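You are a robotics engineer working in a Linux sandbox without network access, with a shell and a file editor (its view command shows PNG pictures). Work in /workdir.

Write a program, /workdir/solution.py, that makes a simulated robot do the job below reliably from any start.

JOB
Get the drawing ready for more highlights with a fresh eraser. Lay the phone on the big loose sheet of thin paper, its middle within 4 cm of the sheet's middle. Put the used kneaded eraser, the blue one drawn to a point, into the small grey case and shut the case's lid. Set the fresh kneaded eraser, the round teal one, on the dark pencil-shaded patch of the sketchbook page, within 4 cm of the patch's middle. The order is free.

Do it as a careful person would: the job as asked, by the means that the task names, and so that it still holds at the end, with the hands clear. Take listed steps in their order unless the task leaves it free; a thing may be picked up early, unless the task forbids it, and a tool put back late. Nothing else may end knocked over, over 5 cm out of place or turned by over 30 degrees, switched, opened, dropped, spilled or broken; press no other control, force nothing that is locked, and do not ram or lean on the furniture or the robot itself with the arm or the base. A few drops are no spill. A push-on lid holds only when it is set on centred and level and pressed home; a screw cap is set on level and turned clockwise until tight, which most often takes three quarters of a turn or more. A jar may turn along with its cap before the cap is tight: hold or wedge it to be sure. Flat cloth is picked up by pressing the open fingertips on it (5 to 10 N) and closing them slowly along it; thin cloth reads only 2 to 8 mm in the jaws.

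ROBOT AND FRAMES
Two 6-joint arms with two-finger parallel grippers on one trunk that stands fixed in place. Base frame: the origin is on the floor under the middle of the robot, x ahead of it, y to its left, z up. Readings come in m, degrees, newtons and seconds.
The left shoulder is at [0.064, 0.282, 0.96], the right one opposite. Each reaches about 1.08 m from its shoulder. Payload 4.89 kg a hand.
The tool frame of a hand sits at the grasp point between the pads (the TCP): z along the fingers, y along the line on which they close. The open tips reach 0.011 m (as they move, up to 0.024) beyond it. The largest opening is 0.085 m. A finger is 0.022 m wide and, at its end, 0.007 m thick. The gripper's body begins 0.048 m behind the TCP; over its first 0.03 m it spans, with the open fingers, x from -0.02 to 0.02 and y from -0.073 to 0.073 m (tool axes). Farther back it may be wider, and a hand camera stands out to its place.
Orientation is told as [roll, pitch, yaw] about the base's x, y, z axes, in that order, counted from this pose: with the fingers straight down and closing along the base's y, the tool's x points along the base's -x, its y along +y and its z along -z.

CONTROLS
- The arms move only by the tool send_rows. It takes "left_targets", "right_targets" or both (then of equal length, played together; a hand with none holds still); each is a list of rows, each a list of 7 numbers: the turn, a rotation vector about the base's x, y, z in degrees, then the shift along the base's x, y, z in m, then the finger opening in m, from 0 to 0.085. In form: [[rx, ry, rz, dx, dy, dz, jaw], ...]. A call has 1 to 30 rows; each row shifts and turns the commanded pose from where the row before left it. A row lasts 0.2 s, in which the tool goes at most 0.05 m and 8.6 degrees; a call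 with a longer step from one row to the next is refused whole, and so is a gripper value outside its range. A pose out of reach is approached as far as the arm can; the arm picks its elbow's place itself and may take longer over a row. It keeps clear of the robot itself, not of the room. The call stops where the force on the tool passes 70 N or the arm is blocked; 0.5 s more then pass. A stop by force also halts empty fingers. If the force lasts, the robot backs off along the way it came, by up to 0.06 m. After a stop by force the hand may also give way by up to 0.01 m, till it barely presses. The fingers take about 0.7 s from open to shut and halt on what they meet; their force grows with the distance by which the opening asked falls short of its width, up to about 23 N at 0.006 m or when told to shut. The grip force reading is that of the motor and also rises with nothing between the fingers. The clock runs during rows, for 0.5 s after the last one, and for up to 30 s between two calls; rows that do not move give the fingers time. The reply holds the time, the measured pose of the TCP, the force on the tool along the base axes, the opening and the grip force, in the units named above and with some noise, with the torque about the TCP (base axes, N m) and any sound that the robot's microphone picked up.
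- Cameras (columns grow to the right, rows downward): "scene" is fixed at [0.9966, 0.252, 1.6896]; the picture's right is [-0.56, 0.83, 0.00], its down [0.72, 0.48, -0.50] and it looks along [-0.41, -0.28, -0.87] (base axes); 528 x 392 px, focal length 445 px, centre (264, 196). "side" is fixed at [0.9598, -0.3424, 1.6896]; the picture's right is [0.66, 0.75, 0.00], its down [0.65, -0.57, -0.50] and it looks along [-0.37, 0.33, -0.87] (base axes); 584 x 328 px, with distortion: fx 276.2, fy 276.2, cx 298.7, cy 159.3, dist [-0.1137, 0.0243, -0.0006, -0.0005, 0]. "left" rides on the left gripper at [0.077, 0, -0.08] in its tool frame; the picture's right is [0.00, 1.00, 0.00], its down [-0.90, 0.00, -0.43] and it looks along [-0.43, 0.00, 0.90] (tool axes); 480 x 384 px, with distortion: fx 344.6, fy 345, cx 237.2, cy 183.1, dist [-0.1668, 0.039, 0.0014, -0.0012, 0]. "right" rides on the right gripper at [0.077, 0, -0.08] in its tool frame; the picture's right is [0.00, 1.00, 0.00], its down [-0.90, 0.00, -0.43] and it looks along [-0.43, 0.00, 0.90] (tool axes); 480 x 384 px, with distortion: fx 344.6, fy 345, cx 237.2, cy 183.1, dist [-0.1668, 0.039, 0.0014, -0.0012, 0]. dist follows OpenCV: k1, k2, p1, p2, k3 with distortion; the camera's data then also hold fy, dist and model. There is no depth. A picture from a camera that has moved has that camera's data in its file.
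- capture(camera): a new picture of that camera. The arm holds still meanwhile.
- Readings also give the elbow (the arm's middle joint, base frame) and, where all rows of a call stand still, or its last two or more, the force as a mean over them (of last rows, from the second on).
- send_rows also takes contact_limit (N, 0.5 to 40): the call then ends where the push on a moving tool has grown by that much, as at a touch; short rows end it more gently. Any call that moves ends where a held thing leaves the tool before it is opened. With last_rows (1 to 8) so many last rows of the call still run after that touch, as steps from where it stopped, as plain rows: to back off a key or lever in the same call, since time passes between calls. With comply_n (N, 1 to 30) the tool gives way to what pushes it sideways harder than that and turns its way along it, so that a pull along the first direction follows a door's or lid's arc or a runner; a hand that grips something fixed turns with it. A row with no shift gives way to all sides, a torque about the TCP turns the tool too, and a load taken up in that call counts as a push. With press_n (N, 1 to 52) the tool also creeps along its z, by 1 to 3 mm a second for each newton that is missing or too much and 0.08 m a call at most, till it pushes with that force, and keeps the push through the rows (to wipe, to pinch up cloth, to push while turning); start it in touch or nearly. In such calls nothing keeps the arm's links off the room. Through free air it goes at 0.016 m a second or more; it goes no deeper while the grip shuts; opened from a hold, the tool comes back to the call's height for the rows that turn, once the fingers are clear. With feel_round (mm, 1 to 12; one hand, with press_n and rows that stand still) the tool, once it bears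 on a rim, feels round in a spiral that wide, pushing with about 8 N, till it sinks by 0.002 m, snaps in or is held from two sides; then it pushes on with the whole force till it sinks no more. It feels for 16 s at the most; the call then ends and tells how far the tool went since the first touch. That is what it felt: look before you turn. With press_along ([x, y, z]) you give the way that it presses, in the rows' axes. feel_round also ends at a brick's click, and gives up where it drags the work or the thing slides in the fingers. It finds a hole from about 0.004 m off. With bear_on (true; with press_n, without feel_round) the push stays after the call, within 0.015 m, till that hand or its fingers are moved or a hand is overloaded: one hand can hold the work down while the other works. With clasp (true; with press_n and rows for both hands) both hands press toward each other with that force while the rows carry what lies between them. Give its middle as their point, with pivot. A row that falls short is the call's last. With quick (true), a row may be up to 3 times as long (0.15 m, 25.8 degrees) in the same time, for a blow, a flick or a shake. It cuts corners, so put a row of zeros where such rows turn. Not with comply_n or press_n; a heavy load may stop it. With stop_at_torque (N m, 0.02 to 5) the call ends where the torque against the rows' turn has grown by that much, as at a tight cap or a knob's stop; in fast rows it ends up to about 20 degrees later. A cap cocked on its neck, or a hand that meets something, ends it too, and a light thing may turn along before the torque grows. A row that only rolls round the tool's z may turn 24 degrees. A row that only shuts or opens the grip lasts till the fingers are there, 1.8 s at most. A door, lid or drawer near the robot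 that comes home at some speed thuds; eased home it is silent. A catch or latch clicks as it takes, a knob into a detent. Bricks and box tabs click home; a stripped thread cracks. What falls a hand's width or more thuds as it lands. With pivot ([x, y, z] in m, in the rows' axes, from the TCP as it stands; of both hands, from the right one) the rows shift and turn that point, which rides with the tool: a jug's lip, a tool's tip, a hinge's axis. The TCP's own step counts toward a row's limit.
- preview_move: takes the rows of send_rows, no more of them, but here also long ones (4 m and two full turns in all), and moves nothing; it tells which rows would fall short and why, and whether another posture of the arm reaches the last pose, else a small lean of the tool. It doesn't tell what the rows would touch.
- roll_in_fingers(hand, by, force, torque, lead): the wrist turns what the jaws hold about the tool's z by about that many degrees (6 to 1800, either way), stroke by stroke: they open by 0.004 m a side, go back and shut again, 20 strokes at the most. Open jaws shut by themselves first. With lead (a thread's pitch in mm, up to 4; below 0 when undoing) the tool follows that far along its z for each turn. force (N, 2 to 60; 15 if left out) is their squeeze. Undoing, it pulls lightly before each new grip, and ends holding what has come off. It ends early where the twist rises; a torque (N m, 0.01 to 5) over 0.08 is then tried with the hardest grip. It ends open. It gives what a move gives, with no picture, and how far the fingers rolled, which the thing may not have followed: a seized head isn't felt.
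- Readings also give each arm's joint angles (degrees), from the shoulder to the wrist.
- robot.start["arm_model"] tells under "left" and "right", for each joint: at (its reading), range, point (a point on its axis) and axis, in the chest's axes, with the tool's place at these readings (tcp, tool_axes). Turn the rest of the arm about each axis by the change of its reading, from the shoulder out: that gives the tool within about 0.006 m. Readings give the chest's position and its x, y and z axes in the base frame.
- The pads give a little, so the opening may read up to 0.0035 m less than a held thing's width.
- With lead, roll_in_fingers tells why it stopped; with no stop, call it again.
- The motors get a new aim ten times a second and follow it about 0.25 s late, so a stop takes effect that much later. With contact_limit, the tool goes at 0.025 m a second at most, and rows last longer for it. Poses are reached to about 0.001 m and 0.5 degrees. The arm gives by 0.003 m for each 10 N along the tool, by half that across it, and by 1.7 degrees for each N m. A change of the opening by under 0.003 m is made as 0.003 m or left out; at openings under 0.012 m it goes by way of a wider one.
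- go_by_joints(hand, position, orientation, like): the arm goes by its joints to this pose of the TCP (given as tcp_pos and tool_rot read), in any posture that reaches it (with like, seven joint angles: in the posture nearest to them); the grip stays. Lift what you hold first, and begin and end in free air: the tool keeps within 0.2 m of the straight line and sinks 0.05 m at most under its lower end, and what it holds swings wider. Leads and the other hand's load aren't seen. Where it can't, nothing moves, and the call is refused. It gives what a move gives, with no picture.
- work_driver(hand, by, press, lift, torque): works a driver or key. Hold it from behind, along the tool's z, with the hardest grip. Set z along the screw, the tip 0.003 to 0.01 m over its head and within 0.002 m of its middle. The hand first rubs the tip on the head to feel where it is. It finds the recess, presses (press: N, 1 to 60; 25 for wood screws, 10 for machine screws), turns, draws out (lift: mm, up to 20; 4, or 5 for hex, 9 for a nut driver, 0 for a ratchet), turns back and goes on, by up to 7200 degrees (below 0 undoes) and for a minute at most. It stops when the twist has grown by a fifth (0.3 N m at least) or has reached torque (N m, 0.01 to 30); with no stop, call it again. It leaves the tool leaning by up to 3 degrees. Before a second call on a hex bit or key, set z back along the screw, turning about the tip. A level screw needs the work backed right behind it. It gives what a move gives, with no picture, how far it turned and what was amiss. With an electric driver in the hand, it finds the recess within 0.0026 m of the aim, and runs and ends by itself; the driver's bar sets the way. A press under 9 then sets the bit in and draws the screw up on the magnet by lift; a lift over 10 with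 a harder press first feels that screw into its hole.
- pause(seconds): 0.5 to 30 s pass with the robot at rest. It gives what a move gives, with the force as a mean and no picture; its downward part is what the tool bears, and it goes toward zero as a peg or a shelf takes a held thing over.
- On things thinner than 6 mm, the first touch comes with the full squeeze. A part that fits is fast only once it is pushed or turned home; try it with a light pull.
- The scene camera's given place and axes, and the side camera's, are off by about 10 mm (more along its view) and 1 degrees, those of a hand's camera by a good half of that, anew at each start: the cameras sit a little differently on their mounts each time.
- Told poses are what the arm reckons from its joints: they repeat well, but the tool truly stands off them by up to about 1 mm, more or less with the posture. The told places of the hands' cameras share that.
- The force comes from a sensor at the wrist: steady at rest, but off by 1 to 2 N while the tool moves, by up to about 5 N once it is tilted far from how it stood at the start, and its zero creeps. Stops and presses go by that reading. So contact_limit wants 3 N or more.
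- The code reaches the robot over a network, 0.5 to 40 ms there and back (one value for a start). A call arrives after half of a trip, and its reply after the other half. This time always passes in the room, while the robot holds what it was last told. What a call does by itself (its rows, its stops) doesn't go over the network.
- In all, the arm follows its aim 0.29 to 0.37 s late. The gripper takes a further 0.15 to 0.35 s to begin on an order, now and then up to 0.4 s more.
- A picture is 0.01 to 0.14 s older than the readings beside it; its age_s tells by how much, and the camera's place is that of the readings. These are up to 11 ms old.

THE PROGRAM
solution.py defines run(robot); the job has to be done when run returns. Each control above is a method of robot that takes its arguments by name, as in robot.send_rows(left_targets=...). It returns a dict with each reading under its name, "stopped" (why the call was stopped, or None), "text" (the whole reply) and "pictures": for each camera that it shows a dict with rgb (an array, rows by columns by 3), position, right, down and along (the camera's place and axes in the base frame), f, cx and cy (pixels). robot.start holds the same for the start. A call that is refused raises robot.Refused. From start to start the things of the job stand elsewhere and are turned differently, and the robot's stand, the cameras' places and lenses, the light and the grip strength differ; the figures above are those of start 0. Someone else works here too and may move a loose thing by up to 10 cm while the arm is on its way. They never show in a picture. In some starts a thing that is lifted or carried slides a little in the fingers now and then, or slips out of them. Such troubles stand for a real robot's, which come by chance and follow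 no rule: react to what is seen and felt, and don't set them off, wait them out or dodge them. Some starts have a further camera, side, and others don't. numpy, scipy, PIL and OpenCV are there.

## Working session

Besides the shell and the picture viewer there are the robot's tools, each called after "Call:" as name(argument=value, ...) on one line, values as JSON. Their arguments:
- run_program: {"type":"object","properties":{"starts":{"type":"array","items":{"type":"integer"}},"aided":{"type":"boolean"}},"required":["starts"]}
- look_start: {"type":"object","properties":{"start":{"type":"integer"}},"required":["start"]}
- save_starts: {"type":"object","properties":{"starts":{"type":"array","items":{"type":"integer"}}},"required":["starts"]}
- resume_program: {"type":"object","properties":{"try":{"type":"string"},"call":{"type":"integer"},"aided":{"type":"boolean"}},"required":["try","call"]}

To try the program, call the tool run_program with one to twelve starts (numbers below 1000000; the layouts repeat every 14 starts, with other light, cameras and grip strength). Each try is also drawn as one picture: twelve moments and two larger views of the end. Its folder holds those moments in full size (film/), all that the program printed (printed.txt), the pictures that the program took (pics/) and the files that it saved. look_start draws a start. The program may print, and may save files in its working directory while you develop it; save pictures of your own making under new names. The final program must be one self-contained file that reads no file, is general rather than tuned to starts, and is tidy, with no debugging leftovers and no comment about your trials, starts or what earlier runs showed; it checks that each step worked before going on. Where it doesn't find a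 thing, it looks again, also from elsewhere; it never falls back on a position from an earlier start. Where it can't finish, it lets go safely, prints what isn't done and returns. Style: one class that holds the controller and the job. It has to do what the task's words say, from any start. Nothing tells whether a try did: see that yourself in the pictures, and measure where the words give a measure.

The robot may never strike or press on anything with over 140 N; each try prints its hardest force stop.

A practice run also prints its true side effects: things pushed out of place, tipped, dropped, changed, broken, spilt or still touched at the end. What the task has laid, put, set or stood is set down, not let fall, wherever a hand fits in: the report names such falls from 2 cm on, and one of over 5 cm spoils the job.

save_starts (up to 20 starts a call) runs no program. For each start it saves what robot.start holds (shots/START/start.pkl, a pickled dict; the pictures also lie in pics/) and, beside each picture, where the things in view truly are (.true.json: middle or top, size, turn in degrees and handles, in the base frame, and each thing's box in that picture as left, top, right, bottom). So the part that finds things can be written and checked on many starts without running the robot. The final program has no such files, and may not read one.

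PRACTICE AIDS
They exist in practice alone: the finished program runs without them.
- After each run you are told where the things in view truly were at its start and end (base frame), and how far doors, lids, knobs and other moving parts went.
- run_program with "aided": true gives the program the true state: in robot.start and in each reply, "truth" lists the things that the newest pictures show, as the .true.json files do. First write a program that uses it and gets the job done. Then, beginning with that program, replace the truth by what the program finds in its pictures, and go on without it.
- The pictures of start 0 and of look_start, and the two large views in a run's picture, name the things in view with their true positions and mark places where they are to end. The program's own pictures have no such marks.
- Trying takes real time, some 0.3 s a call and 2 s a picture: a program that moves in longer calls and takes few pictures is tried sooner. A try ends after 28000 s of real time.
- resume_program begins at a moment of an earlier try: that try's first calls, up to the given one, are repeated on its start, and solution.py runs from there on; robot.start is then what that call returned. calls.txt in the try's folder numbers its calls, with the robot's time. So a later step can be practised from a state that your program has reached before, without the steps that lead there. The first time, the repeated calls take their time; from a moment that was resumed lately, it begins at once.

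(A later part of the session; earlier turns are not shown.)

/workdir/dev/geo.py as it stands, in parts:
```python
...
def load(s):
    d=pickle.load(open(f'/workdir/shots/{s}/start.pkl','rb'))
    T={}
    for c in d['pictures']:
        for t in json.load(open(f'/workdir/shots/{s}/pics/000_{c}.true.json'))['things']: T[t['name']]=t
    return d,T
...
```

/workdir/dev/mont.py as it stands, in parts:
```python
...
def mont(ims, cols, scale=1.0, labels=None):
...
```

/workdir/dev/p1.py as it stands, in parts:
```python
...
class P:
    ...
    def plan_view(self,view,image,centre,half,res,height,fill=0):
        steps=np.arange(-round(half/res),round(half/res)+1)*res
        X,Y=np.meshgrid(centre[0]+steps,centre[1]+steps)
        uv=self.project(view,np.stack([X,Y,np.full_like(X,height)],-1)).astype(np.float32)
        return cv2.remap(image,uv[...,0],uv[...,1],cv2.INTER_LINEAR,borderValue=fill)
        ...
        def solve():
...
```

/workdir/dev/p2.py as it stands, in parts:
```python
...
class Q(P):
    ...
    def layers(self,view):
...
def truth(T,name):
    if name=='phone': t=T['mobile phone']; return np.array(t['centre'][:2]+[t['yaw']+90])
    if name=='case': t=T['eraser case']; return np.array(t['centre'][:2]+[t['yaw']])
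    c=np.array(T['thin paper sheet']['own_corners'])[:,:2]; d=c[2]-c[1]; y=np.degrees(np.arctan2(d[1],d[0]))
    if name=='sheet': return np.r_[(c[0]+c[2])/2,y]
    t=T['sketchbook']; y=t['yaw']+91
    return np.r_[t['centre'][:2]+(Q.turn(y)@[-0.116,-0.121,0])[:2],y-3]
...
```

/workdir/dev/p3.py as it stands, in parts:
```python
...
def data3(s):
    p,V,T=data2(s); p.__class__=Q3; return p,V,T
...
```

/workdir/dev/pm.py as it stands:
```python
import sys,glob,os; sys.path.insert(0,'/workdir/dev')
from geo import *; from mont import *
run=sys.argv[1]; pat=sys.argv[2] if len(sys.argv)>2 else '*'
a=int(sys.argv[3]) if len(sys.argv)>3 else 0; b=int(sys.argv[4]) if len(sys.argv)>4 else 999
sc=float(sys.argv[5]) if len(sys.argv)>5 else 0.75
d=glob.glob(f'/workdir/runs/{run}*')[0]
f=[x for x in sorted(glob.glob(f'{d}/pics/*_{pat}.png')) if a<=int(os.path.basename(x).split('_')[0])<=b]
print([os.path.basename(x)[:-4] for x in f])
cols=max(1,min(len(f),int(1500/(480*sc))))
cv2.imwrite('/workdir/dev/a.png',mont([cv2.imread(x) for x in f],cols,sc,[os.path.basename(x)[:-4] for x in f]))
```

```bash
cd /workdir; cat dev/t_b.py dev/mont.py; ls runs; ls runs/014*; nproc; free -g | head -2; python3 -c "
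import json,glob
f=sorted(glob.glob('shots/0/*.true.json')+glob.glob('shots/0/pics/*.true.json'))
print(f)
d=json.load(open([x for x in f if 'scene' in x][0]))
print(type(d))
T=d if isinstance(d,list) else d.get('things')
for t in T: print({k:v for k,v in t.items() if k not in ('own_corners',)})
"
```

```text
from p3 import *
ims=[];L=[]
for s in (0,6,9,13,21,24):
    p,V,T=data3(s); tp=np.array(T['pointed kneaded eraser']['centre'][:2]); tr=np.array(T['round kneaded eraser']['centre'][:2])
    rows={'P':[],'R':[],'x':[]}
    for v in V:
        B=p.blobs(v,0.771)
        for b in B:
            k='P' if np.linalg.norm(b['centre']-tp)<0.02 else 'R' if np.linalg.norm(b['centre']-tr)<0.02 else 'x'
            rows[k].append([*(b['size']*1000),b['tint'],b['blue'],b['fill'],b['light'],*(1000*(b['centre']-(tp if k=='P' else tr if k=='R' else 0)))])
        if v['tag'] in('pointed','round') and s in (0,6,9):
            im=np.clip(v['rgb'][...,::-1]*1.5,0,255).astype(np.uint8).copy()
            for b in B: cv2.drawContours(im,[b['contour']],0,(0,0,255),1)
            ims.append(im[100:280,150:330]); L.append(s)
    np.set_printoptions(suppress=True,linewidth=200,precision=2)
    for k in 'PR': r=np.array(rows[k]); print(s,k,len(r),'min',r.min(0),'max',r.max(0))
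    for r in rows['x']:
        if 15<r[0]<65 and r[1]>12: print('     x',np.array(r))
cv2.imwrite('a.png',mont(ims,6,1.3,L))
import cv2, numpy as np, sys, pickle
def mont(ims, cols, scale=1.0, labels=None):
    h=max(i.shape[0] for i in ims); w=max(i.shape[1] for i in ims)
    rows=(len(ims)+cols-1)//cols
    out=np.zeros((rows*h,cols*w,3),np.uint8)
    for k,i in enumerate(ims):
        i=i.copy()
        if labels: cv2.putText(i,str(labels[k]),(4,16),0,0.55,(0,255,255),2)
        r,c=divmod(k,cols); out[r*h:r*h+i.shape[0],c*w:c*w+i.shape[1]]=i
    if scale!=1: out=cv2.resize(out,None,fx=scale,fy=scale,interpolation=cv2.INTER_CUBIC if scale>1 else cv2.INTER_AREA)
    return out
002_start5
003_start6
004_start5
005_start5
006_start5
007_start5
008_start19
009_start33
011_start0
011_start13
011_start21
011_start24
011_start6
011_start9
2
               total        used        free      shared  buff/cache   available
Mem:               3           0           3           0           0           3
['shots/0/pics/000_left.true.json', 'shots/0/pics/000_right.true.json', 'shots/0/pics/000_scene.true.json', 'shots/0/pics/000_side.true.json']
<class 'dict'>
{'name': 'mobile phone', 'centre': [0.563, -0.118, 0.771], 'size': [0.079, 0.162, 0.012], 'yaw': -87.0, 'tilt': 0, 'foot_top_z': [0.765, 0.777], 'box': [193, 146, 255, 210]}
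{'name': 'sketchbook', 'centre': [0.679, -0.126, 0.763], 'size': [0.322, 0.43, 0.005], 'yaw': -86.0, 'tilt': 0, 'foot_top_z': [0.76, 0.765], 'box': [73, 123, 216, 330]}
{'name': 'pointed kneaded eraser', 'centre': [0.57, -0.249, 0.772], 'corners': [[0.584, -0.261, 0.771], [0.564, -0.228, 0.771], [0.559, -0.225, 0.771], [0.563, -0.26, 0.774]], 'top_z': 0.782, 'box': [171, 149, 190, 158]}
{'name': 'eraser case', 'centre': [0.413, 0.1, 0.773], 'size': [0.062, 0.052, 0.026], 'yaw': 1.0, 'tilt': 0, 'foot_top_z': [0.76, 0.786], 'box': [321, 159, 353, 192]}
{'name': 'eraser case lid', 'centre': [0.412, 0.142, 0.812], 'handles': [[0.412, 0.155, 0.836]], 'moves': 'turns', 'axis': [-1.0, -0.02, 0.0], 'pivot': [0.412, 0.127, 0.787], 'now': 120.0, 'shut_open': [0.0, 120.0], 'box': [342, 162, 370, 187]}
{'name': 'round kneaded eraser', 'centre': [0.846, 0.178, 0.769], 'corners': [[0.859, 0.187, 0.764], [0.836, 0.189, 0.767], [0.833, 0.17, 0.77], [0.856, 0.169, 0.772]], 'top_z': 0.779, 'box': [256, 346, 271, 364]}
{'name': 'headphones power key', 'centre': [0.652, 0.211, 0.831], 'handles': [[0.652, 0.211, 0.832]], 'moves': 'slides', 'axis': [0.25, 0.07, -0.96], 'now': -0.0, 'shut_open': [0.0, 0.001]}
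{'name': 'plain ear cup', 'centre': [0.58, 0.199, 0.801], 'handles': [[0.606, 0.193, 0.829]], 'moves': 'turns', 'axis': [0.0, 0.0, -1.0], 'pivot': [0.558, 0.134, 0.807], 'now': 0.0, 'shut_open': [0.0, 95.0], 'box': [316, 228, 361, 266]}
{'name': 'folding headphones', 'centre': [0.618, 0.212, 0.784], 'size': [0.172, 0.204, 0.047], 'yaw': -90.0, 'tilt': 0, 'foot_top_z': [0.76, 0.807], 'box': [294, 218, 382, 309]}
{'name': 'keyed ear cup', 'centre': [0.672, 0.22, 0.8], 'handles': [[0.658, 0.211, 0.834]], 'moves': 'turns', 'axis': [0.0, 0.0, 1.0], 'pivot': [0.713, 0.172, 0.807], 'now': 0.0, 'shut_open': [0.0, 95.0], 'box': [294, 269, 350, 301]}
{'name': 'phone volume key', 'centre': [0.605, -0.154, 0.771], 'handles': [[0.605, -0.155, 0.771]], 'moves': 'slides', 'axis': [-0.06, 1.0, 0.0], 'now': -0.0, 'shut_open': [0.0, 0.001]}
{'name': 'phone power key', 'centre': [0.577, -0.155, 0.771], 'handles': [[0.577, -0.157, 0.771]], 'moves': 'slides', 'axis': [-0.06, 1.0, 0.0], 'now': -0.0, 'shut_open': [0.0, 0.001]}
{'name': 'clear wrapper', 'centre': [0.852, 0.183, 0.761], 'corners': [[0.874, 0.206, 0.762], [0.836, 0.202, 0.76], [0.827, 0.164, 0.76], [0.854, 0.148, 0.761]], 'top_z': 0.762, 'lies_open': 1.0, 'box': [248, 344, 276, 377]}
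{'name': 'thin paper sheet', 'centre': [0.671, -0.07, 0.765], 'corners': [[0.895, -0.206, 0.765], [0.864, 0.071, 0.765], [0.454, 0.067, 0.764], [0.457, -0.211, 0.765]], 'top_z': 0.765, 'lies_open': 1.0, 'box': [99, 132, 315, 332]}
{'name': 'wooden tool tray', 'centre': [0.85, 0.53, 0.769], 'size': [0.19, 0.11, 0.018], 'yaw': -90.0, 'tilt': 0, 'foot_top_z': [0.76, 0.778]}ls: cannot access 'runs/014*': No such file or directory
```

View /workdir/start0/pics/000_scene.png

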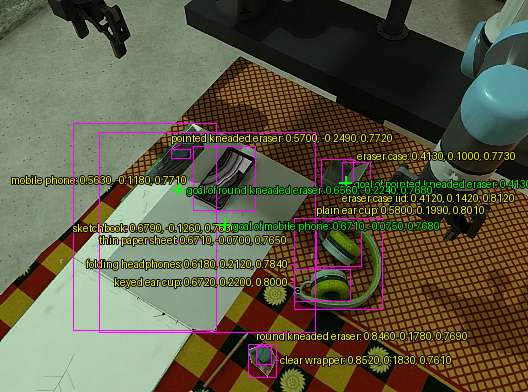

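```bash
cd /workdir/dev; cat > t_v.py <<'E'
from p3 import *
import sys
s=int(sys.argv[1]); p,V,T=data3(s)
W=[v for v in V if v['tag']!='cal']
cv2.imwrite('a.png',mont([np.clip(v['rgb'][...,::-1]*1.3,0,255).astype(np.uint8) for v in W],4,0.8,[v['tag'] for v in W]))
E
python3 t_v.py 9
```

```text
(no output)
```

View /workdir/dev/a.png

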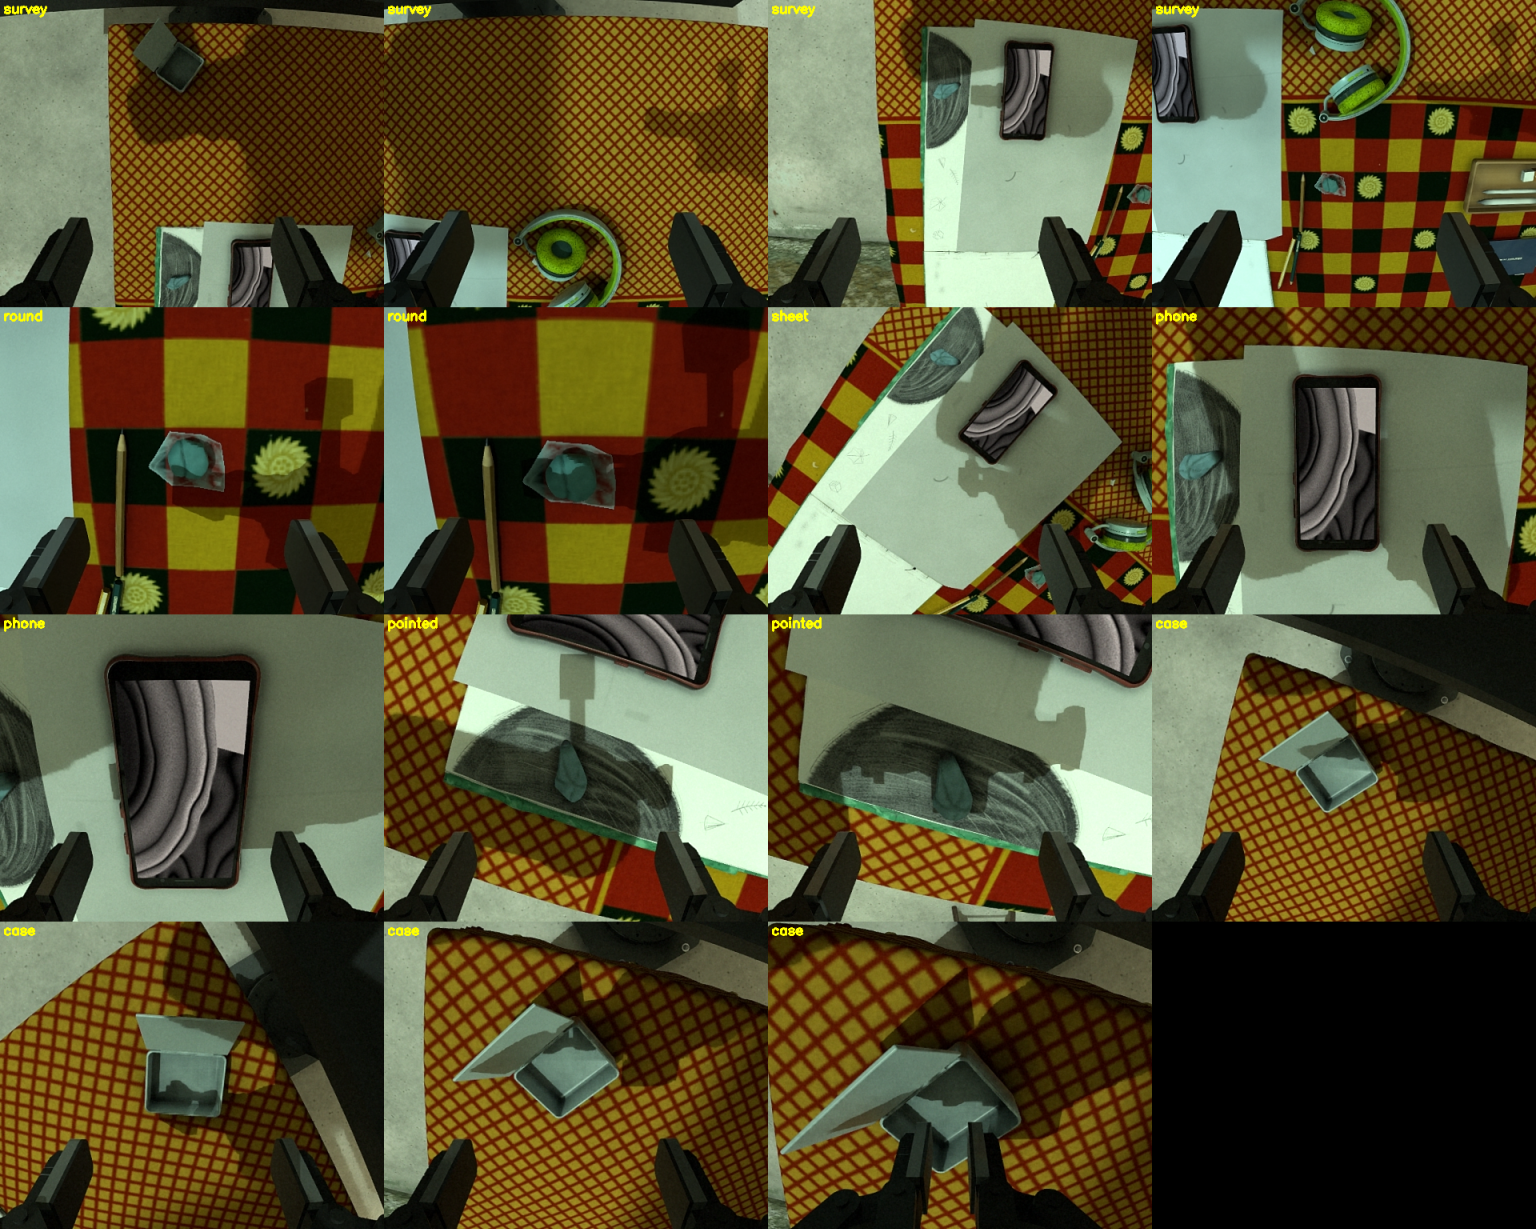

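```bash
cd /workdir; grep -h -i -m3 -B1 -A3 "short" runs/00*/printed.txt | cut -c1-700 | head -30; for d in runs/00[4-9]*; do echo $d $(ls $d/pics/*.png | wc -l); done; cat runs/008*/printed.txt | cut -c1-220 | head -40
```

```text
{'name': 'round kneaded eraser', 'centre': [0.681, -0.148, 0.775], 'corners': [[0.695, -0.141, 0.769], [0.67, -0.138, 0.773], [0.666, -0.155, 0.776], [0.691, -0.157, 0.778]], 'top_z': 0.785}
{'stopped': None, 'text': 'left hand would fall short: row 1 (row 1: joint 3 at its end (1 is at the shoulder); short by 0.076 m and 0.0 degrees; no clear posture reaches the last pose from here)', 'left hand would fall short': 'row 1 (row 1: joint 3 at its end (1 is at the shoulder); short by 0.076 m and 0.0 degrees; no clear posture reaches the last pose from here)', 'truth': [{'name': 'mobile phone', 'centre': [0.648, -0.081, 0.771], 'size': [0.079, 0.162, 0.012], 'yaw': -90.0, 'tilt': 0, 'foot_top_z': [0.765, 0.777]}, {'name': 'sketchbook', 'centre': [0.764, -0.101, 0.763], 'size': [0.322, 0.43, 0.005], 'yaw': -91.0, 'tilt': 0, 'foot_top_z': [0.76, 0.765]}, {'name': 'pointed kneaded eras
runs/004_start5 5
runs/005_start5 24
runs/006_start5 19
runs/007_start5 16
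runs/008_start19 37
runs/009_start33 15
0 0.006 tipdepth 0.0046 w 0.0456 [0.5, 0.6, 1.4] [0.363, 0.151, 0.774] 2 120.0
0 0.011 tipdepth 0.0081 w 0.0436 [-0.6, -0.5, 3.0] [0.364, 0.156, 0.774] 2 120.0
0 0.015 tipdepth 0.0131 w 0.0448 [-0.3, -0.2, 2.3] [0.365, 0.163, 0.773] 0 120.0
0 0.018 tipdepth 0.0151 w 0.0452 [-1.2, 0.6, 3.8] [0.366, 0.167, 0.773] 1 120.0
0 0.021 tipdepth 0.0183 w 0.0444 [-0.3, 0.4, 3.4] [0.367, 0.168, 0.773] 0 120.0
90 0.006 tipdepth 0.0028 w 0.0555 [-0.2, -0.1, 0.0] [0.366, 0.165, 0.775] 0 120.0
90 0.011 tipdepth 0.0066 w 0.0548 [-0.7, 0.4, 3.0] [0.369, 0.164, 0.773] 0 120.0
90 0.015 tipdepth 0.0024 w 0.0552 [-0.7, 0.4, 1.8] [0.376, 0.161, 0.773] 0 120.0
90 0.018 tipdepth 0.0204 w 0.054 [0.0, 0.3, 0.5] [0.376, 0.161, 0.773] 1 120.0
90 0.021 tipdepth 0.0195 w 0.0545 [-0.3, 0.3, 3.0] [0.381, 0.159, 0.773] 0 120.0
grip 0.036 t 92.9 [0.8458, 0.1786, 0.7882] [-0.3, -0.2, 0.0] F [0.3, -0.2, 0.4] M [0.03, 0.04, 0.02] w 0.0364 0.1 stop None
[0.846, 0.178, 0.769] 0.779
grip 0.032 t 94.5 [0.8458, 0.1786, 0.7882] [-0.3, -0.2, 0.0] F [0.2, -0.3, 0.4] M [0.04, 0.01, 0.02] w 0.0324 0.0 stop None
[0.846, 0.178, 0.769] 0.779
grip 0.029 t 96.0 [0.8458, 0.1786, 0.7882] [-0.3, -0.2, 0.0] F [0.4, -0.3, 0.5] M [0.05, 0.04, 0.02] w 0.0291 0.1 stop None
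[0.846, 0.178, 0.769] 0.779
grip 0.026 t 97.5 [0.8458, 0.1786, 0.7883] [-0.3, -0.2, 0.0] F [0.5, -0.5, 0.5] M [0.05, 0.05, 0.02] w 0.0264 1.0 stop None
[0.846, 0.179, 0.769] 0.779
grip 0.023 t 99.4 [0.8458, 0.1786, 0.7885] [-0.3, -0.2, 0.0] F [0.4, -0.1, 0.9] M [0.02, 0.05, 0.02] w 0.0232 2.7 stop None
[0.846, 0.179, 0.769] 0.779
grip 0.020 t 101.1 [0.8457, 0.1786, 0.7888] [-0.3, -0.2, 0.0] F [0.2, -0.2, 1.6] M [0.03, 0.04, 0.01] w 0.02 3.8 stop None
[0.846, 0.178, 0.77] 0.78
 t 103.4 [0.846, 0.1782, 0.8296] [-0.3, -0.2, 0.0] F [0.1, -0.2, -0.4] M [0.05, 0.01, 0.01] w 0.0196 2.8 stop None
{'name': 'round kneaded eraser', 'centre': [0.847, 0.178, 0.81], 'corners': [[0.858, 0.169, 0.813], [0.861, 0.186, 0.805], [0.836, 0.188, 0.809], [0.832, 0.171, 0.811]], 'top_z': 0.821} [0.852, 0.183, 0.761]
 t 108.6 [0.68, -0.1504, 0.8294] [-0.1, 0.1, 0.0] F [-0.1, -0.3, 0.6] M [0.03, -0.01, 0.01] w 0.0196 1.8 stop None
 t 112.1 [0.6801, -0.1502, 0.7939] [-0.2, 0.2, 0.0] F [-0.4, 0.0, 1.3] M [0.02, -0.05, 0.0] w 0.0196 2.6 stop stopped in row 14 (left hand): the force on the tool changed by as much as was asked; the commanded pose now l
{'name': 'round kneaded eraser', 'centre': [0.681, -0.15, 0.775], 'corners': [[0.692, -0.16, 0.778], [0.695, -0.143, 0.769], [0.669, -0.141, 0.773], [0.666, -0.158, 0.776]], 'top_z': 0.785}
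{'name': 'round kneaded eraser', 'centre': [0.681, -0.148, 0.775], 'corners': [[0.695, -0.141, 0.769], [0.67, -0.138, 0.773], [0.666, -0.155, 0.776], [0.691, -0.157, 0.778]], 'top_z': 0.785}
{'stopped': None, 'text': 'left hand would fall short: row 1 (row 1: joint 3 at its end (1 is at the shoulder); short by 0.076 m and 0.0 degrees; no clear posture reaches the last pose from here)', 'left hand would fall 
```

```bash
cd /workdir; tail -n 2 runs/008*/printed.txt | cut -c1-200; grep -h "stop stopped" runs/00[5-9]*/printed.txt | head -2; python3 dev/pm.py 007 right 0 99 0.62; python3 - <<'E'
import pickle,numpy as np
s=pickle.load(open('/workdir/shots/0/start.pkl','rb'))
print([k for k in s]); print(s['arm_model']['right'])
E
```

```text
{'name': 'round kneaded eraser', 'centre': [0.681, -0.148, 0.775], 'corners': [[0.695, -0.141, 0.769], [0.67, -0.138, 0.773], [0.666, -0.155, 0.776], [0.691, -0.157, 0.778]], 'top_z': 0.785}
{'stopped': None, 'text': 'left hand would fall short: row 1 (row 1: joint 3 at its end (1 is at the shoulder); short by 0.076 m and 0.0 degrees; no clear posture reaches the last pose from here)', 'l
touch t 7.2 [0.6393, -0.0838, 0.7768] [0.2, 0.1, -1.0] F [-0.1, -0.1, 0.3] M [0.02, 0.0, 0.0] w 0.0852 0.4 stop stopped in row 9 (right hand): the force on the tool changed by as much as was asked; the commanded pose now lies on the row's line, as far along as the tool got
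down t 17.2 [0.7504, -0.0494, 0.7811] [-0.3, -0.2, -1.0] F [0.3, -0.7, -0.5] M [0.09, 0.02, -0.01] w 0.0788 29.1 stop stopped in row 13 (right hand): the force on the tool changed by as much as was asked; the commanded pose now lies on the row's line, as far along as the tool got
['049_right', '051_right', '053_right', '056_right', '058_right', '062_right', '064_right', '066_right', '069_right', '071_right', '073_right', '075_right', '078_right', '080_right']
['stopped', 'text', 'time_s', 'left_tcp_pos', 'left_tool_rot', 'left_ft_force', 'left_moment', 'left_width', 'left_grasp_force', 'left_joint angles', 'left_elbow', 'right_tcp_pos', 'right_tool_rot', 'right_ft_force', 'right_moment', 'right_width', 'right_grasp_force', 'right_joint angles', 'right_elbow', 'chest position', 'chest axes', 'pictures', 'arm_model']
{'at': [-5.11, 6.32, 0.0, 89.76, 96.09, 90.0, -5.13], 'range': [[-170.0, 170.0], [-95.0, 112.0], [0.0, 0.0], [2.0, 164.0], [-66.0, 273.0], [-170.0, 170.0], [-175.0, 175.0]], 'point': [[0.06, -0.42, 0.0], [0.0723, -0.2826, 0.0], [0.0723, -0.2826, 0.0], [0.1072, -0.4172, 0.4224], [0.4954, -0.4519, 0.381], [0.5068, -0.3254, 0.381], [0.6064, -0.3344, 0.281]], 'axis': [[0.0, 0.0, 1.0], [0.0891, 0.996, 0.0], [0.0, 0.0, 0.0], [0.0891, 0.996, 0.0], [-0.0891, -0.996, 0.0], [-0.996, 0.0891, -0.0004], [0.0004, -0.0001, -1.0]], 'slides': [False, False, False, False, False, False, False], 'tcp': [0.6065, -0.3344, 0.139], 'tool_axes': [[-1.0, -0.0002, -0.0004], [-0.0002, 1.0, -0.0001], [0.0004, -0.0001, -1.0]]}
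```

View /workdir/dev/a.png

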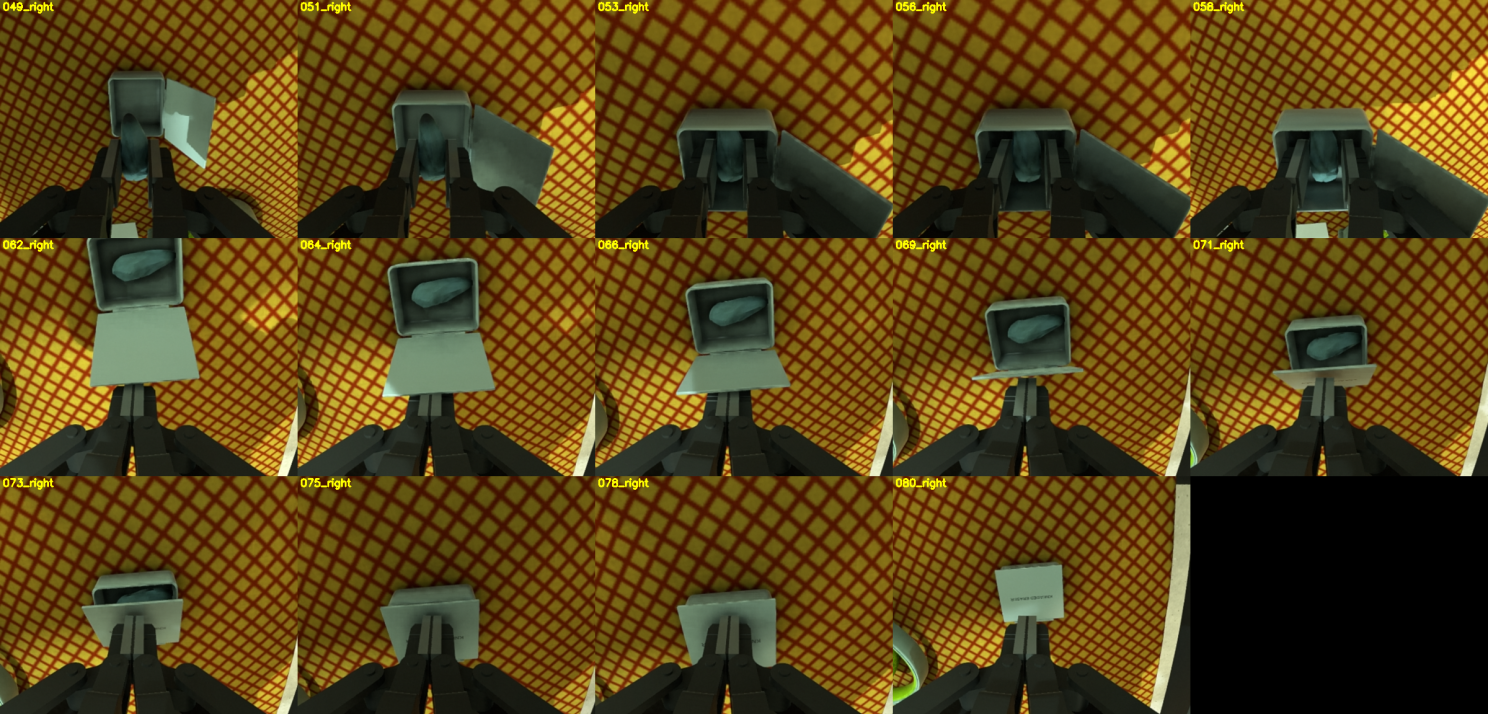

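```bash
cd /workdir/dev; cat > t_l.py <<'E'
from p3 import *
ims=[]
for s in (0,6,9,13,21,24):
    p,V,T=data3(s); S=[v for v in V if v['tag']=='survey']
    acc=0
    for v in S:
        p.layers(v); c=cv2.GaussianBlur(v['colour'],(0,0),1.5)
        lime=((c[...,1]>0.98*c[...,0])&(c[...,2]<0.45*c[...,1])&(c[...,1]>0.3))*v['free']
        acc=np.maximum(acc,p.plan_view(v,lime.astype(np.float32),(0.6,0.1),0.42,0.003,0.81))
    m=cv2.morphologyEx((acc>0.5).astype(np.uint8),cv2.MORPH_OPEN,np.ones((3,3),np.uint8))
    im=np.dstack([acc*255,m*255,m*255]).astype(np.uint8)
    h=T['folding headphones']['centre']; cv2.circle(im,(int((h[0]-0.6)/0.003+140),int((h[1]-0.1)/0.003+140)),40,(0,0,255),1)
    ims.append(im)
cv2.imwrite('a.png',mont(ims,6,0.9))
E
python3 t_l.py; cp a.png b.png; python3 t_b.py | cut -c1-170
```

```text
0 P 10 min [ 29.28   6.63   0.24  -0.04   0.79  -0.97  -8.88 -13.61] max [56.59 27.65  0.27  0.07  0.97 -0.2   4.9   9.16]
0 R 4 min [30.05 24.66  0.39 -0.15  0.86 -0.92 -0.89 -6.45] max [43.43 27.4   0.44 -0.05  0.98 -0.45  0.67  1.36]
     x [ 26.73  15.2    0.5   -0.2    1.    -1.15 601.1  150.68]
     x [ 37.64  18.97   0.21  -0.11   0.71  -0.51 686.2  220.23]
6 P 13 min [ 24.04  11.62   0.24  -0.06   0.84  -1.32 -12.88 -10.97] max [44.13 25.18  0.27 -0.04  0.96 -0.92  0.93 -0.49]
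6 R 4 min [30.14 24.58  0.41 -0.16  0.89 -0.86 -1.91 -4.74] max [38.97 27.24  0.46 -0.05  0.97 -0.34  0.09 -0.51]
     x [ 30.34  12.87   0.19  -0.09   0.94  -0.97 608.89 214.21]
     x [ 30.68  14.6    0.55  -0.2    0.93  -1.14 603.1  149.19]
     x [ 18.97  12.64   0.2   -0.03   0.93   0.07 700.84 188.8 ]
     x [ 58.62  22.1    0.25  -0.08   0.83  -0.32 669.76 201.63]
9 P 8 min [38.49 21.92  0.25 -0.04  0.92 -0.93 -0.5  -0.24] max [45.76 24.8   0.27  0.08  0.96 -0.28  2.13  5.04]
9 R 5 min [28.43  9.96  0.41 -0.15  0.88 -1.07 -1.17 -4.72] max [33.11 27.36  0.47 -0.04  0.99 -0.5   7.61 -0.03]
     x [ 22.98  20.54   0.57  -0.2    0.94  -1.26 595.92 232.61]
     x [ 27.36  19.23   0.56  -0.19   0.94  -1.29 605.69 206.49]
     x [ 61.59  22.97   0.27  -0.09   0.86  -0.77 673.01 256.26]
     x [ 62.86  20.85   0.22  -0.05   0.85  -0.31 601.84 239.47]
13 P 7 min [29.35 13.29  0.25 -0.04  0.92 -0.97 -1.22  0.46] max [45.76 24.08  0.27  0.07  0.97 -0.19  2.43 12.31]
13 R 5 min [29.67 15.13  0.38 -0.15  0.83 -0.92 -1.04 -7.65] max [43.27 27.27  0.43 -0.04  0.97 -0.46  1.61  5.25]
     x [ 53.18  18.48   0.22  -0.09   0.94  -0.79 677.22 170.84]
     x [ 51.73  34.63   0.21  -0.05   0.78  -0.31 739.14 180.73]
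     x [ 45.57  15.49   0.2   -0.08   0.85  -0.38 661.97 139.79]
     x [ 37.6   23.02   0.23  -0.08   0.8   -0.35 711.18 224.67]
     x [ 53.13  26.53   0.22  -0.05   0.86  -0.32 729.72 181.79]
     x [ 46.95  13.58   0.22  -0.07   0.92  -0.47 637.6  147.31]
21 P 8 min [19.2   7.69  0.24 -0.04  0.77 -0.84 -4.1  -3.23] max [49.6  35.29  0.27  0.07  0.96 -0.09  0.98 19.19]
21 R 5 min [30.04 23.98  0.4  -0.16  0.91 -1.   -4.01 -3.91] max [35.32 26.89  0.45 -0.05  0.98 -0.34 -0.33 -0.6 ]
     x [ 22.13  12.71   0.51  -0.21   0.96  -1.21 636.18 199.96]
     x [ 64.8   20.15   0.21  -0.06   0.76  -0.31 658.85 185.41]
     x [ 31.34  21.91   0.22  -0.05   0.83  -0.09 708.78 267.34]
     x [ 49.78  20.89   0.21  -0.04   0.92  -0.09 723.42 230.76]
24 P 7 min [41.31 15.24  0.25 -0.04  0.93 -0.9  -3.9  -0.03] max [46.77 24.58  0.27  0.07  0.96 -0.15  1.44  3.77]
24 R 6 min [ 20.51   9.2    0.23  -0.17   0.74  -1.15  -1.41 -19.56] max [40.67 27.3   0.44 -0.05  0.97 -0.49  2.46  3.01]
     x [ 22.    12.77   0.51  -0.2    0.98  -1.18 637.57 199.21]
     x [ 64.87  19.81   0.21  -0.06   0.8   -0.32 658.94 186.47]
     x [ 32.37  20.69   0.22  -0.05   0.86  -0.22 712.69 271.36]
     x [ 46.48  17.89   0.21  -0.03   0.86  -0.17 723.8  240.02]
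     x [ 33.21  17.75   0.5   -0.19   0.97  -1.08 651.99 205.36]
     x [ 38.21  18.04   0.5   -0.2    0.98  -1.08 658.48 212.3 ]
```

View /workdir/dev/b.png

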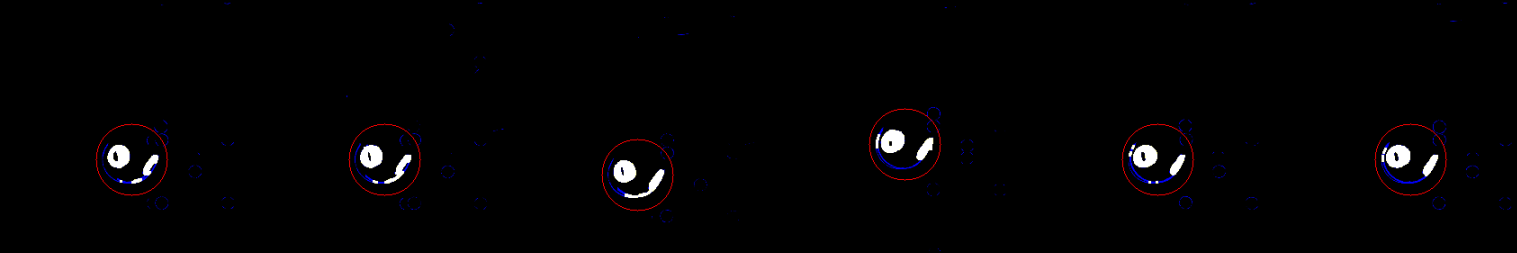

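```bash
mkdir -p /workdir/dev && cd /workdir/dev && cat > core.py <<'E'
"""Shuts the used eraser in its case, lays the phone on the loose sheet and sets the fresh eraser on the shaded patch.

Lengths are in metres and angles in degrees. A hand's pose is [x, y, z, lean about x, lean about y, yaw];
a thing's pose is [x, y, yaw], and the case's has the angle of its lid as a fourth number.
"""
import cv2
import numpy as np
from scipy.optimize import least_squares
from scipy.spatial.transform import Rotation

# The robot.
HANDS = ("left", "right")
FINGERS_DOWN = np.diag([-1.0, 1.0, -1.0])
CAMERA_PLACE = np.array([0.077, 0.0, -0.08])
CAMERA_SIGHT = np.array([-0.43, 0.0, 0.903])
WIDE_OPEN = 0.085
MOST_ROWS = 30
REST = {"left": np.array([0.45, 0.55, 1.05, 0, 0, 0]), "right": np.array([0.45, -0.55, 1.05, 0, 0, 0])}

# Heights of the fingertips over the table: above all that stands on it, and just above the low things.
HIGH = 0.088
LOW = 0.043

# The things.
TABLE = 0.76
PAPER = 0.005
SHEET = (0.438, 0.277)
PATCH = np.array([(-0.096, -0.028), (0.099, -0.028), (0.095, -0.010), (0.085, 0.008), (0.069, 0.024),
                  (0.051, 0.035), (0.035, 0.040), (-0.053, 0.040), (-0.069, 0.022), (-0.084, 0.002)])
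PHONE = (0.161, 0.0775, 0.012)
CASE = (0.063, 0.053, 0.026)
CASE_INSIDE = np.array([0.058, 0.048])
HINGE = np.array([0.027, 0.027])
LID_LENGTH = 0.056
LID_OPEN = 120.0
HEADPHONES_RADIUS = 0.1

# Each eraser's tint, length and width, and how much they vary.
ERASERS = {"used eraser": (np.array([0.255, 0.044, 0.023]), np.array([0.03, 0.005, 0.004])),
           "fresh eraser": (np.array([0.42, 0.032, 0.026]), np.array([0.045, 0.005, 0.004]))}
# The share of its outline that a picture must bear out before a thing counts as seen.
LEAST_FIT = {"sheet": 0.65, "patch": 0.75, "phone": 0.5, "case": 0.62}
# From how far a thing is looked at.
VIEW_RANGE = {"sheet": 0.45, "patch": 0.3, "phone": 0.25, "case": 0.24, "used eraser": 0.22, "fresh eraser": 0.22}
WORK_AREA = (np.array([0.6, 0.0]), 0.42)
ATTEMPTS = 6


class DrawingJob:
    """The controller of both arms, the reading of their cameras, and the job."""

    def __init__(self, robot):
        self.robot = robot
        self.state = dict(robot.start)
        chest, axes = np.array(robot.start["chest position"]), np.array(robot.start["chest axes"])
        self.foot = {hand: (chest + robot.start["arm_model"][hand]["point"][0] @ axes)[:2] for hand in HANDS}
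        self.jaw = {hand: WIDE_OPEN for hand in HANDS}
        self.hand = "right"
        self.load = None
        self.taken_from = None
        self.mount = {hand: np.zeros(6) for hand in HANDS}
        self.white = {}
        self.table = TABLE
        self.surveys = 0
        self.view = None
        self.where = {}
        self.outline = {}
        self.headphones = None
        self.stowed = False
        self.lid_pushed = False
        self.lid_pressed = False

    # ---------------------------------------------------------------- geometry

    @staticmethod
    def turn(yaw, size=3):
        return Rotation.from_euler("z", yaw, degrees=True).as_matrix()[:size, :size]

    @staticmethod
    def nearest(angle, near, period=360):
        """The angle, give or take whole periods, that lies closest to another."""
        return near + (angle - near + period / 2) % period - period / 2

    @staticmethod
    def apart(a, b):
        return float(np.linalg.norm(np.asarray(a)[:2] - np.asarray(b)[:2]))

    @staticmethod
    def tip_reach(opening):
        """How far the fingertips stand beyond the TCP at this opening."""
        return 0.011 + 0.0575 * (np.sqrt(1 - (0.643 - (WIDE_OPEN - opening) / 0.115) ** 2) - 0.766)

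    def tool_axes(self, pose):
        lean = Rotation.from_rotvec([pose[3], pose[4], 0], degrees=True).as_matrix()
        return lean @ self.turn(pose[5]) @ FINGERS_DOWN

    def pose(self, hand=None):
        """The measured pose of a hand, its yaw counted on as far as the wrist has rolled."""
        hand = hand or self.hand
        axes = Rotation.from_euler("xyz", self.state[f"{hand}_tool_rot"], degrees=True).as_matrix()
        swing = np.cross([0, 0, 1], axes[:, 2])
        lean = swing * np.arccos(min(axes[2, 2], 1)) / max(np.linalg.norm(swing), 1e-9)
        level = Rotation.from_rotvec(lean).as_matrix().T @ axes
        joints = self.state[f"{hand}_joint angles"]
        yaw = self.nearest(np.degrees(np.arctan2(level[1, 0], level[0, 0])), joints[0] - joints[6])
        return np.r_[self.state[f"{hand}_tcp_pos"], np.degrees(lean[:2]), yaw]

    def tip_height(self, pose):
        """The height over the table of the lowest corner of the working hand's fingertips."""
        opening = self.jaw[self.hand]
        up = self.tool_axes(pose)[2]
        drop = -up[2] * self.tip_reach(opening) + abs(up[0]) * 0.011 + abs(up[1]) * (opening / 2 + 0.007)
        return pose[2] - drop - self.table

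    def at_height(self, pose, height):
        return pose + [0, 0, height - self.tip_height(pose), 0, 0, 0]

    def bearing(self, point):
        """The direction in which the working arm stretches to a point."""
        x, y = np.asarray(point)[:2] - self.foot[self.hand]
        return np.degrees(np.arctan2(y, x))

    def aimed(self, spot, distance, yaw, pitch):
        """The pose of a hand whose camera looks at a spot on the table."""
        pose = np.r_[0, 0, 0, self.turn(yaw, 2) @ [0, pitch], yaw]
        pose[:3] = np.r_[spot[:2], self.table] - self.tool_axes(pose) @ (CAMERA_SIGHT * distance + CAMERA_PLACE)
        return pose

    # ------------------------------------------------------------------ motion

    def rows(self, hand, path, step, swing=7.0):
        poses = [self.pose(hand)]
        for goal in path:
            gap = goal - poses[-1]
            count = int(np.ceil(max(np.linalg.norm(gap[:3]) / step, np.linalg.norm(gap[3:]) / swing, 1)))
            poses.extend(np.linspace(poses[-1], goal, count + 1)[1:])
        turns = [Rotation.from_matrix(self.tool_axes(b) @ self.tool_axes(a).T) for a, b in zip(poses, poses[1:])]
        return [np.r_[turn.as_rotvec(degrees=True), shift[:3], self.jaw[hand]].tolist()
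                for turn, shift in zip(turns, np.diff(poses, axis=0))]

    def send(self, rows, rest=0, **options):
        """Plays each hand's rows and then some still ones. Returns why the robot stopped, if it did."""
        count = max(map(len, rows.values())) + rest
        rows = {hand: own + [[0.0] * 6 + [self.jaw[hand]]] * (count - len(own)) for hand, own in rows.items()}
        for first in range(0, count, MOST_ROWS):
            targets = {f"{hand}_targets": own[first:first + MOST_ROWS] for hand, own in rows.items()}
            self.state.update(self.robot.send_rows(**targets, **options))
            if self.state["stopped"]:
                break
        return self.state["stopped"]

    def move(self, *path, step=0.04):
        """Moves the working hand through free air and checks that it arrives."""
        stopped = self.send({self.hand: self.rows(self.hand, path, step)}, rest=1)
        if stopped:
            raise RuntimeError(stopped)
        if np.linalg.norm(self.pose()[:3] - path[-1][:3]) > 0.006:
            raise RuntimeError("the hand fell short of its goal")

    def feel(self, *path, force=3.0, step=0.003):
        """Moves the working hand slowly until it touches something. Returns whether it did."""
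        return bool(self.send({self.hand: self.rows(self.hand, path, step)}, contact_limit=force))

    def grip(self, opening):
        self.jaw[self.hand] = float(opening)
        self.send({self.hand: []}, rest=4)

    def rise(self, height=HIGH, step=0.02):
        if self.tip_height(self.pose()) < height - 0.003:
            self.move(self.at_height(self.pose(), height), step=step)

    def reachable(self, *path):
        reply = self.robot.preview_move(**{f"{self.hand}_targets": self.rows(self.hand, path, 0.12, 30)})
        return f"{self.hand} hand would fall short" not in reply

    def upright(self, spot, yaw):
        """A pose over a spot, leaning outward no more than the arm's reach demands."""
        outward = self.turn(self.bearing(spot), 2)
        for lean in range(0, 31, 5):
            pose = self.at_height(np.r_[spot[:2], 0, outward @ [0, -lean], yaw], HIGH)
            beyond = pose + np.r_[outward @ [0.015, 0], 0, 0, 0, 0]
            if self.reachable(beyond, self.at_height(beyond, 0)):
                return pose
        raise RuntimeError("the place is out of reach")

    def route(self, start, goal, room):
        """Points on a short way over the table that keeps this much room from the headphones."""
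        offsets = np.linspace(-0.2, 0.2, 11)
        bends = [(start[:2] + goal[:2]) / 2 + [x, y] for x in offsets for y in offsets]
        count = int(self.apart(start, goal) / 0.05) + 1

        def way(bend):
            return np.vstack([np.linspace(start[:2], bend, count + 1), np.linspace(bend, goal[:2], count + 1)[1:]])

        def cost(points):
            length = np.sum(np.diff(points, axis=0) ** 2) * count
            if self.headphones is None:
                return length
            overlap = HEADPHONES_RADIUS + room - np.linalg.norm(points - self.headphones, axis=1)
            return length + 20 * np.mean(np.maximum(overlap, 0))

        points = min(map(way, bends), key=cost)
        return np.c_[points, np.linspace(start[2:], goal[2:], len(points))][1:]

    def park(self):
        self.rise()
        self.jaw[self.hand] = WIDE_OPEN
        if np.linalg.norm(self.pose()[:3] - REST[self.hand][:3]) > 0.01:
            self.move(REST[self.hand])

    def choose_hand(self, *names):
        """Keeps to the working hand unless these things lie too far out for it."""
        def strain(hand):
            far = max((self.apart(self.foot[hand], self.where[name]) for name in names if name in self.where), default=0)
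            return max(far, 0.87), hand != self.hand

        best = min(HANDS, key=strain)
        if best != self.hand:
            self.park()
            self.hand = best

    # ----------------------------------------------------------------- cameras

    def capture(self, hand):
        picture = self.robot.capture(camera=hand)["pictures"][hand]
        axes = np.array([picture[key] for key in ("right", "down", "along")], float).T
        lens = [[picture["f"], 0, picture["cx"]], [0, picture.get("fy", picture["f"]), picture["cy"]], [0, 0, 1]]
        return {"hand": hand, "rgb": picture["rgb"].astype(np.float32), "place": np.array(picture["position"], float),
                "axes": Rotation.from_matrix(axes).as_matrix(), "lens": np.array(lens, float),
                "dist": np.array(picture.get("dist", np.zeros(5)), float),
                "pose": self.pose(hand), "opening": self.state[f"{hand}_width"], "load": self.load}

    def look(self):
        self.view = self.develop(self.capture(self.hand))
        return self.view

    def look_at(self, spot, distance, yaw):
        """Looks at a spot from as nearly overhead as the working arm can."""
        self.rise()
        if not self.load:
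            self.jaw[self.hand] = WIDE_OPEN
        choices = [(yaw, 20), (yaw, 8)] + [(self.bearing(spot), pitch) for pitch in (20, 8, -4, -16, -28)]
        for choice in choices:
            pose = self.aimed(spot, distance, *choice)
            pose = self.at_height(pose, max(self.tip_height(pose), HIGH))
            if self.reachable(pose):
                self.move(pose)
                break
        return self.look()

    def look_with_both(self, poses):
        stopped = self.send({hand: self.rows(hand, [poses[hand]], 0.04) for hand in HANDS}, rest=2)
        if stopped:
            raise RuntimeError(stopped)
        return [self.capture(hand) for hand in HANDS]

    def camera(self, view, mount=None):
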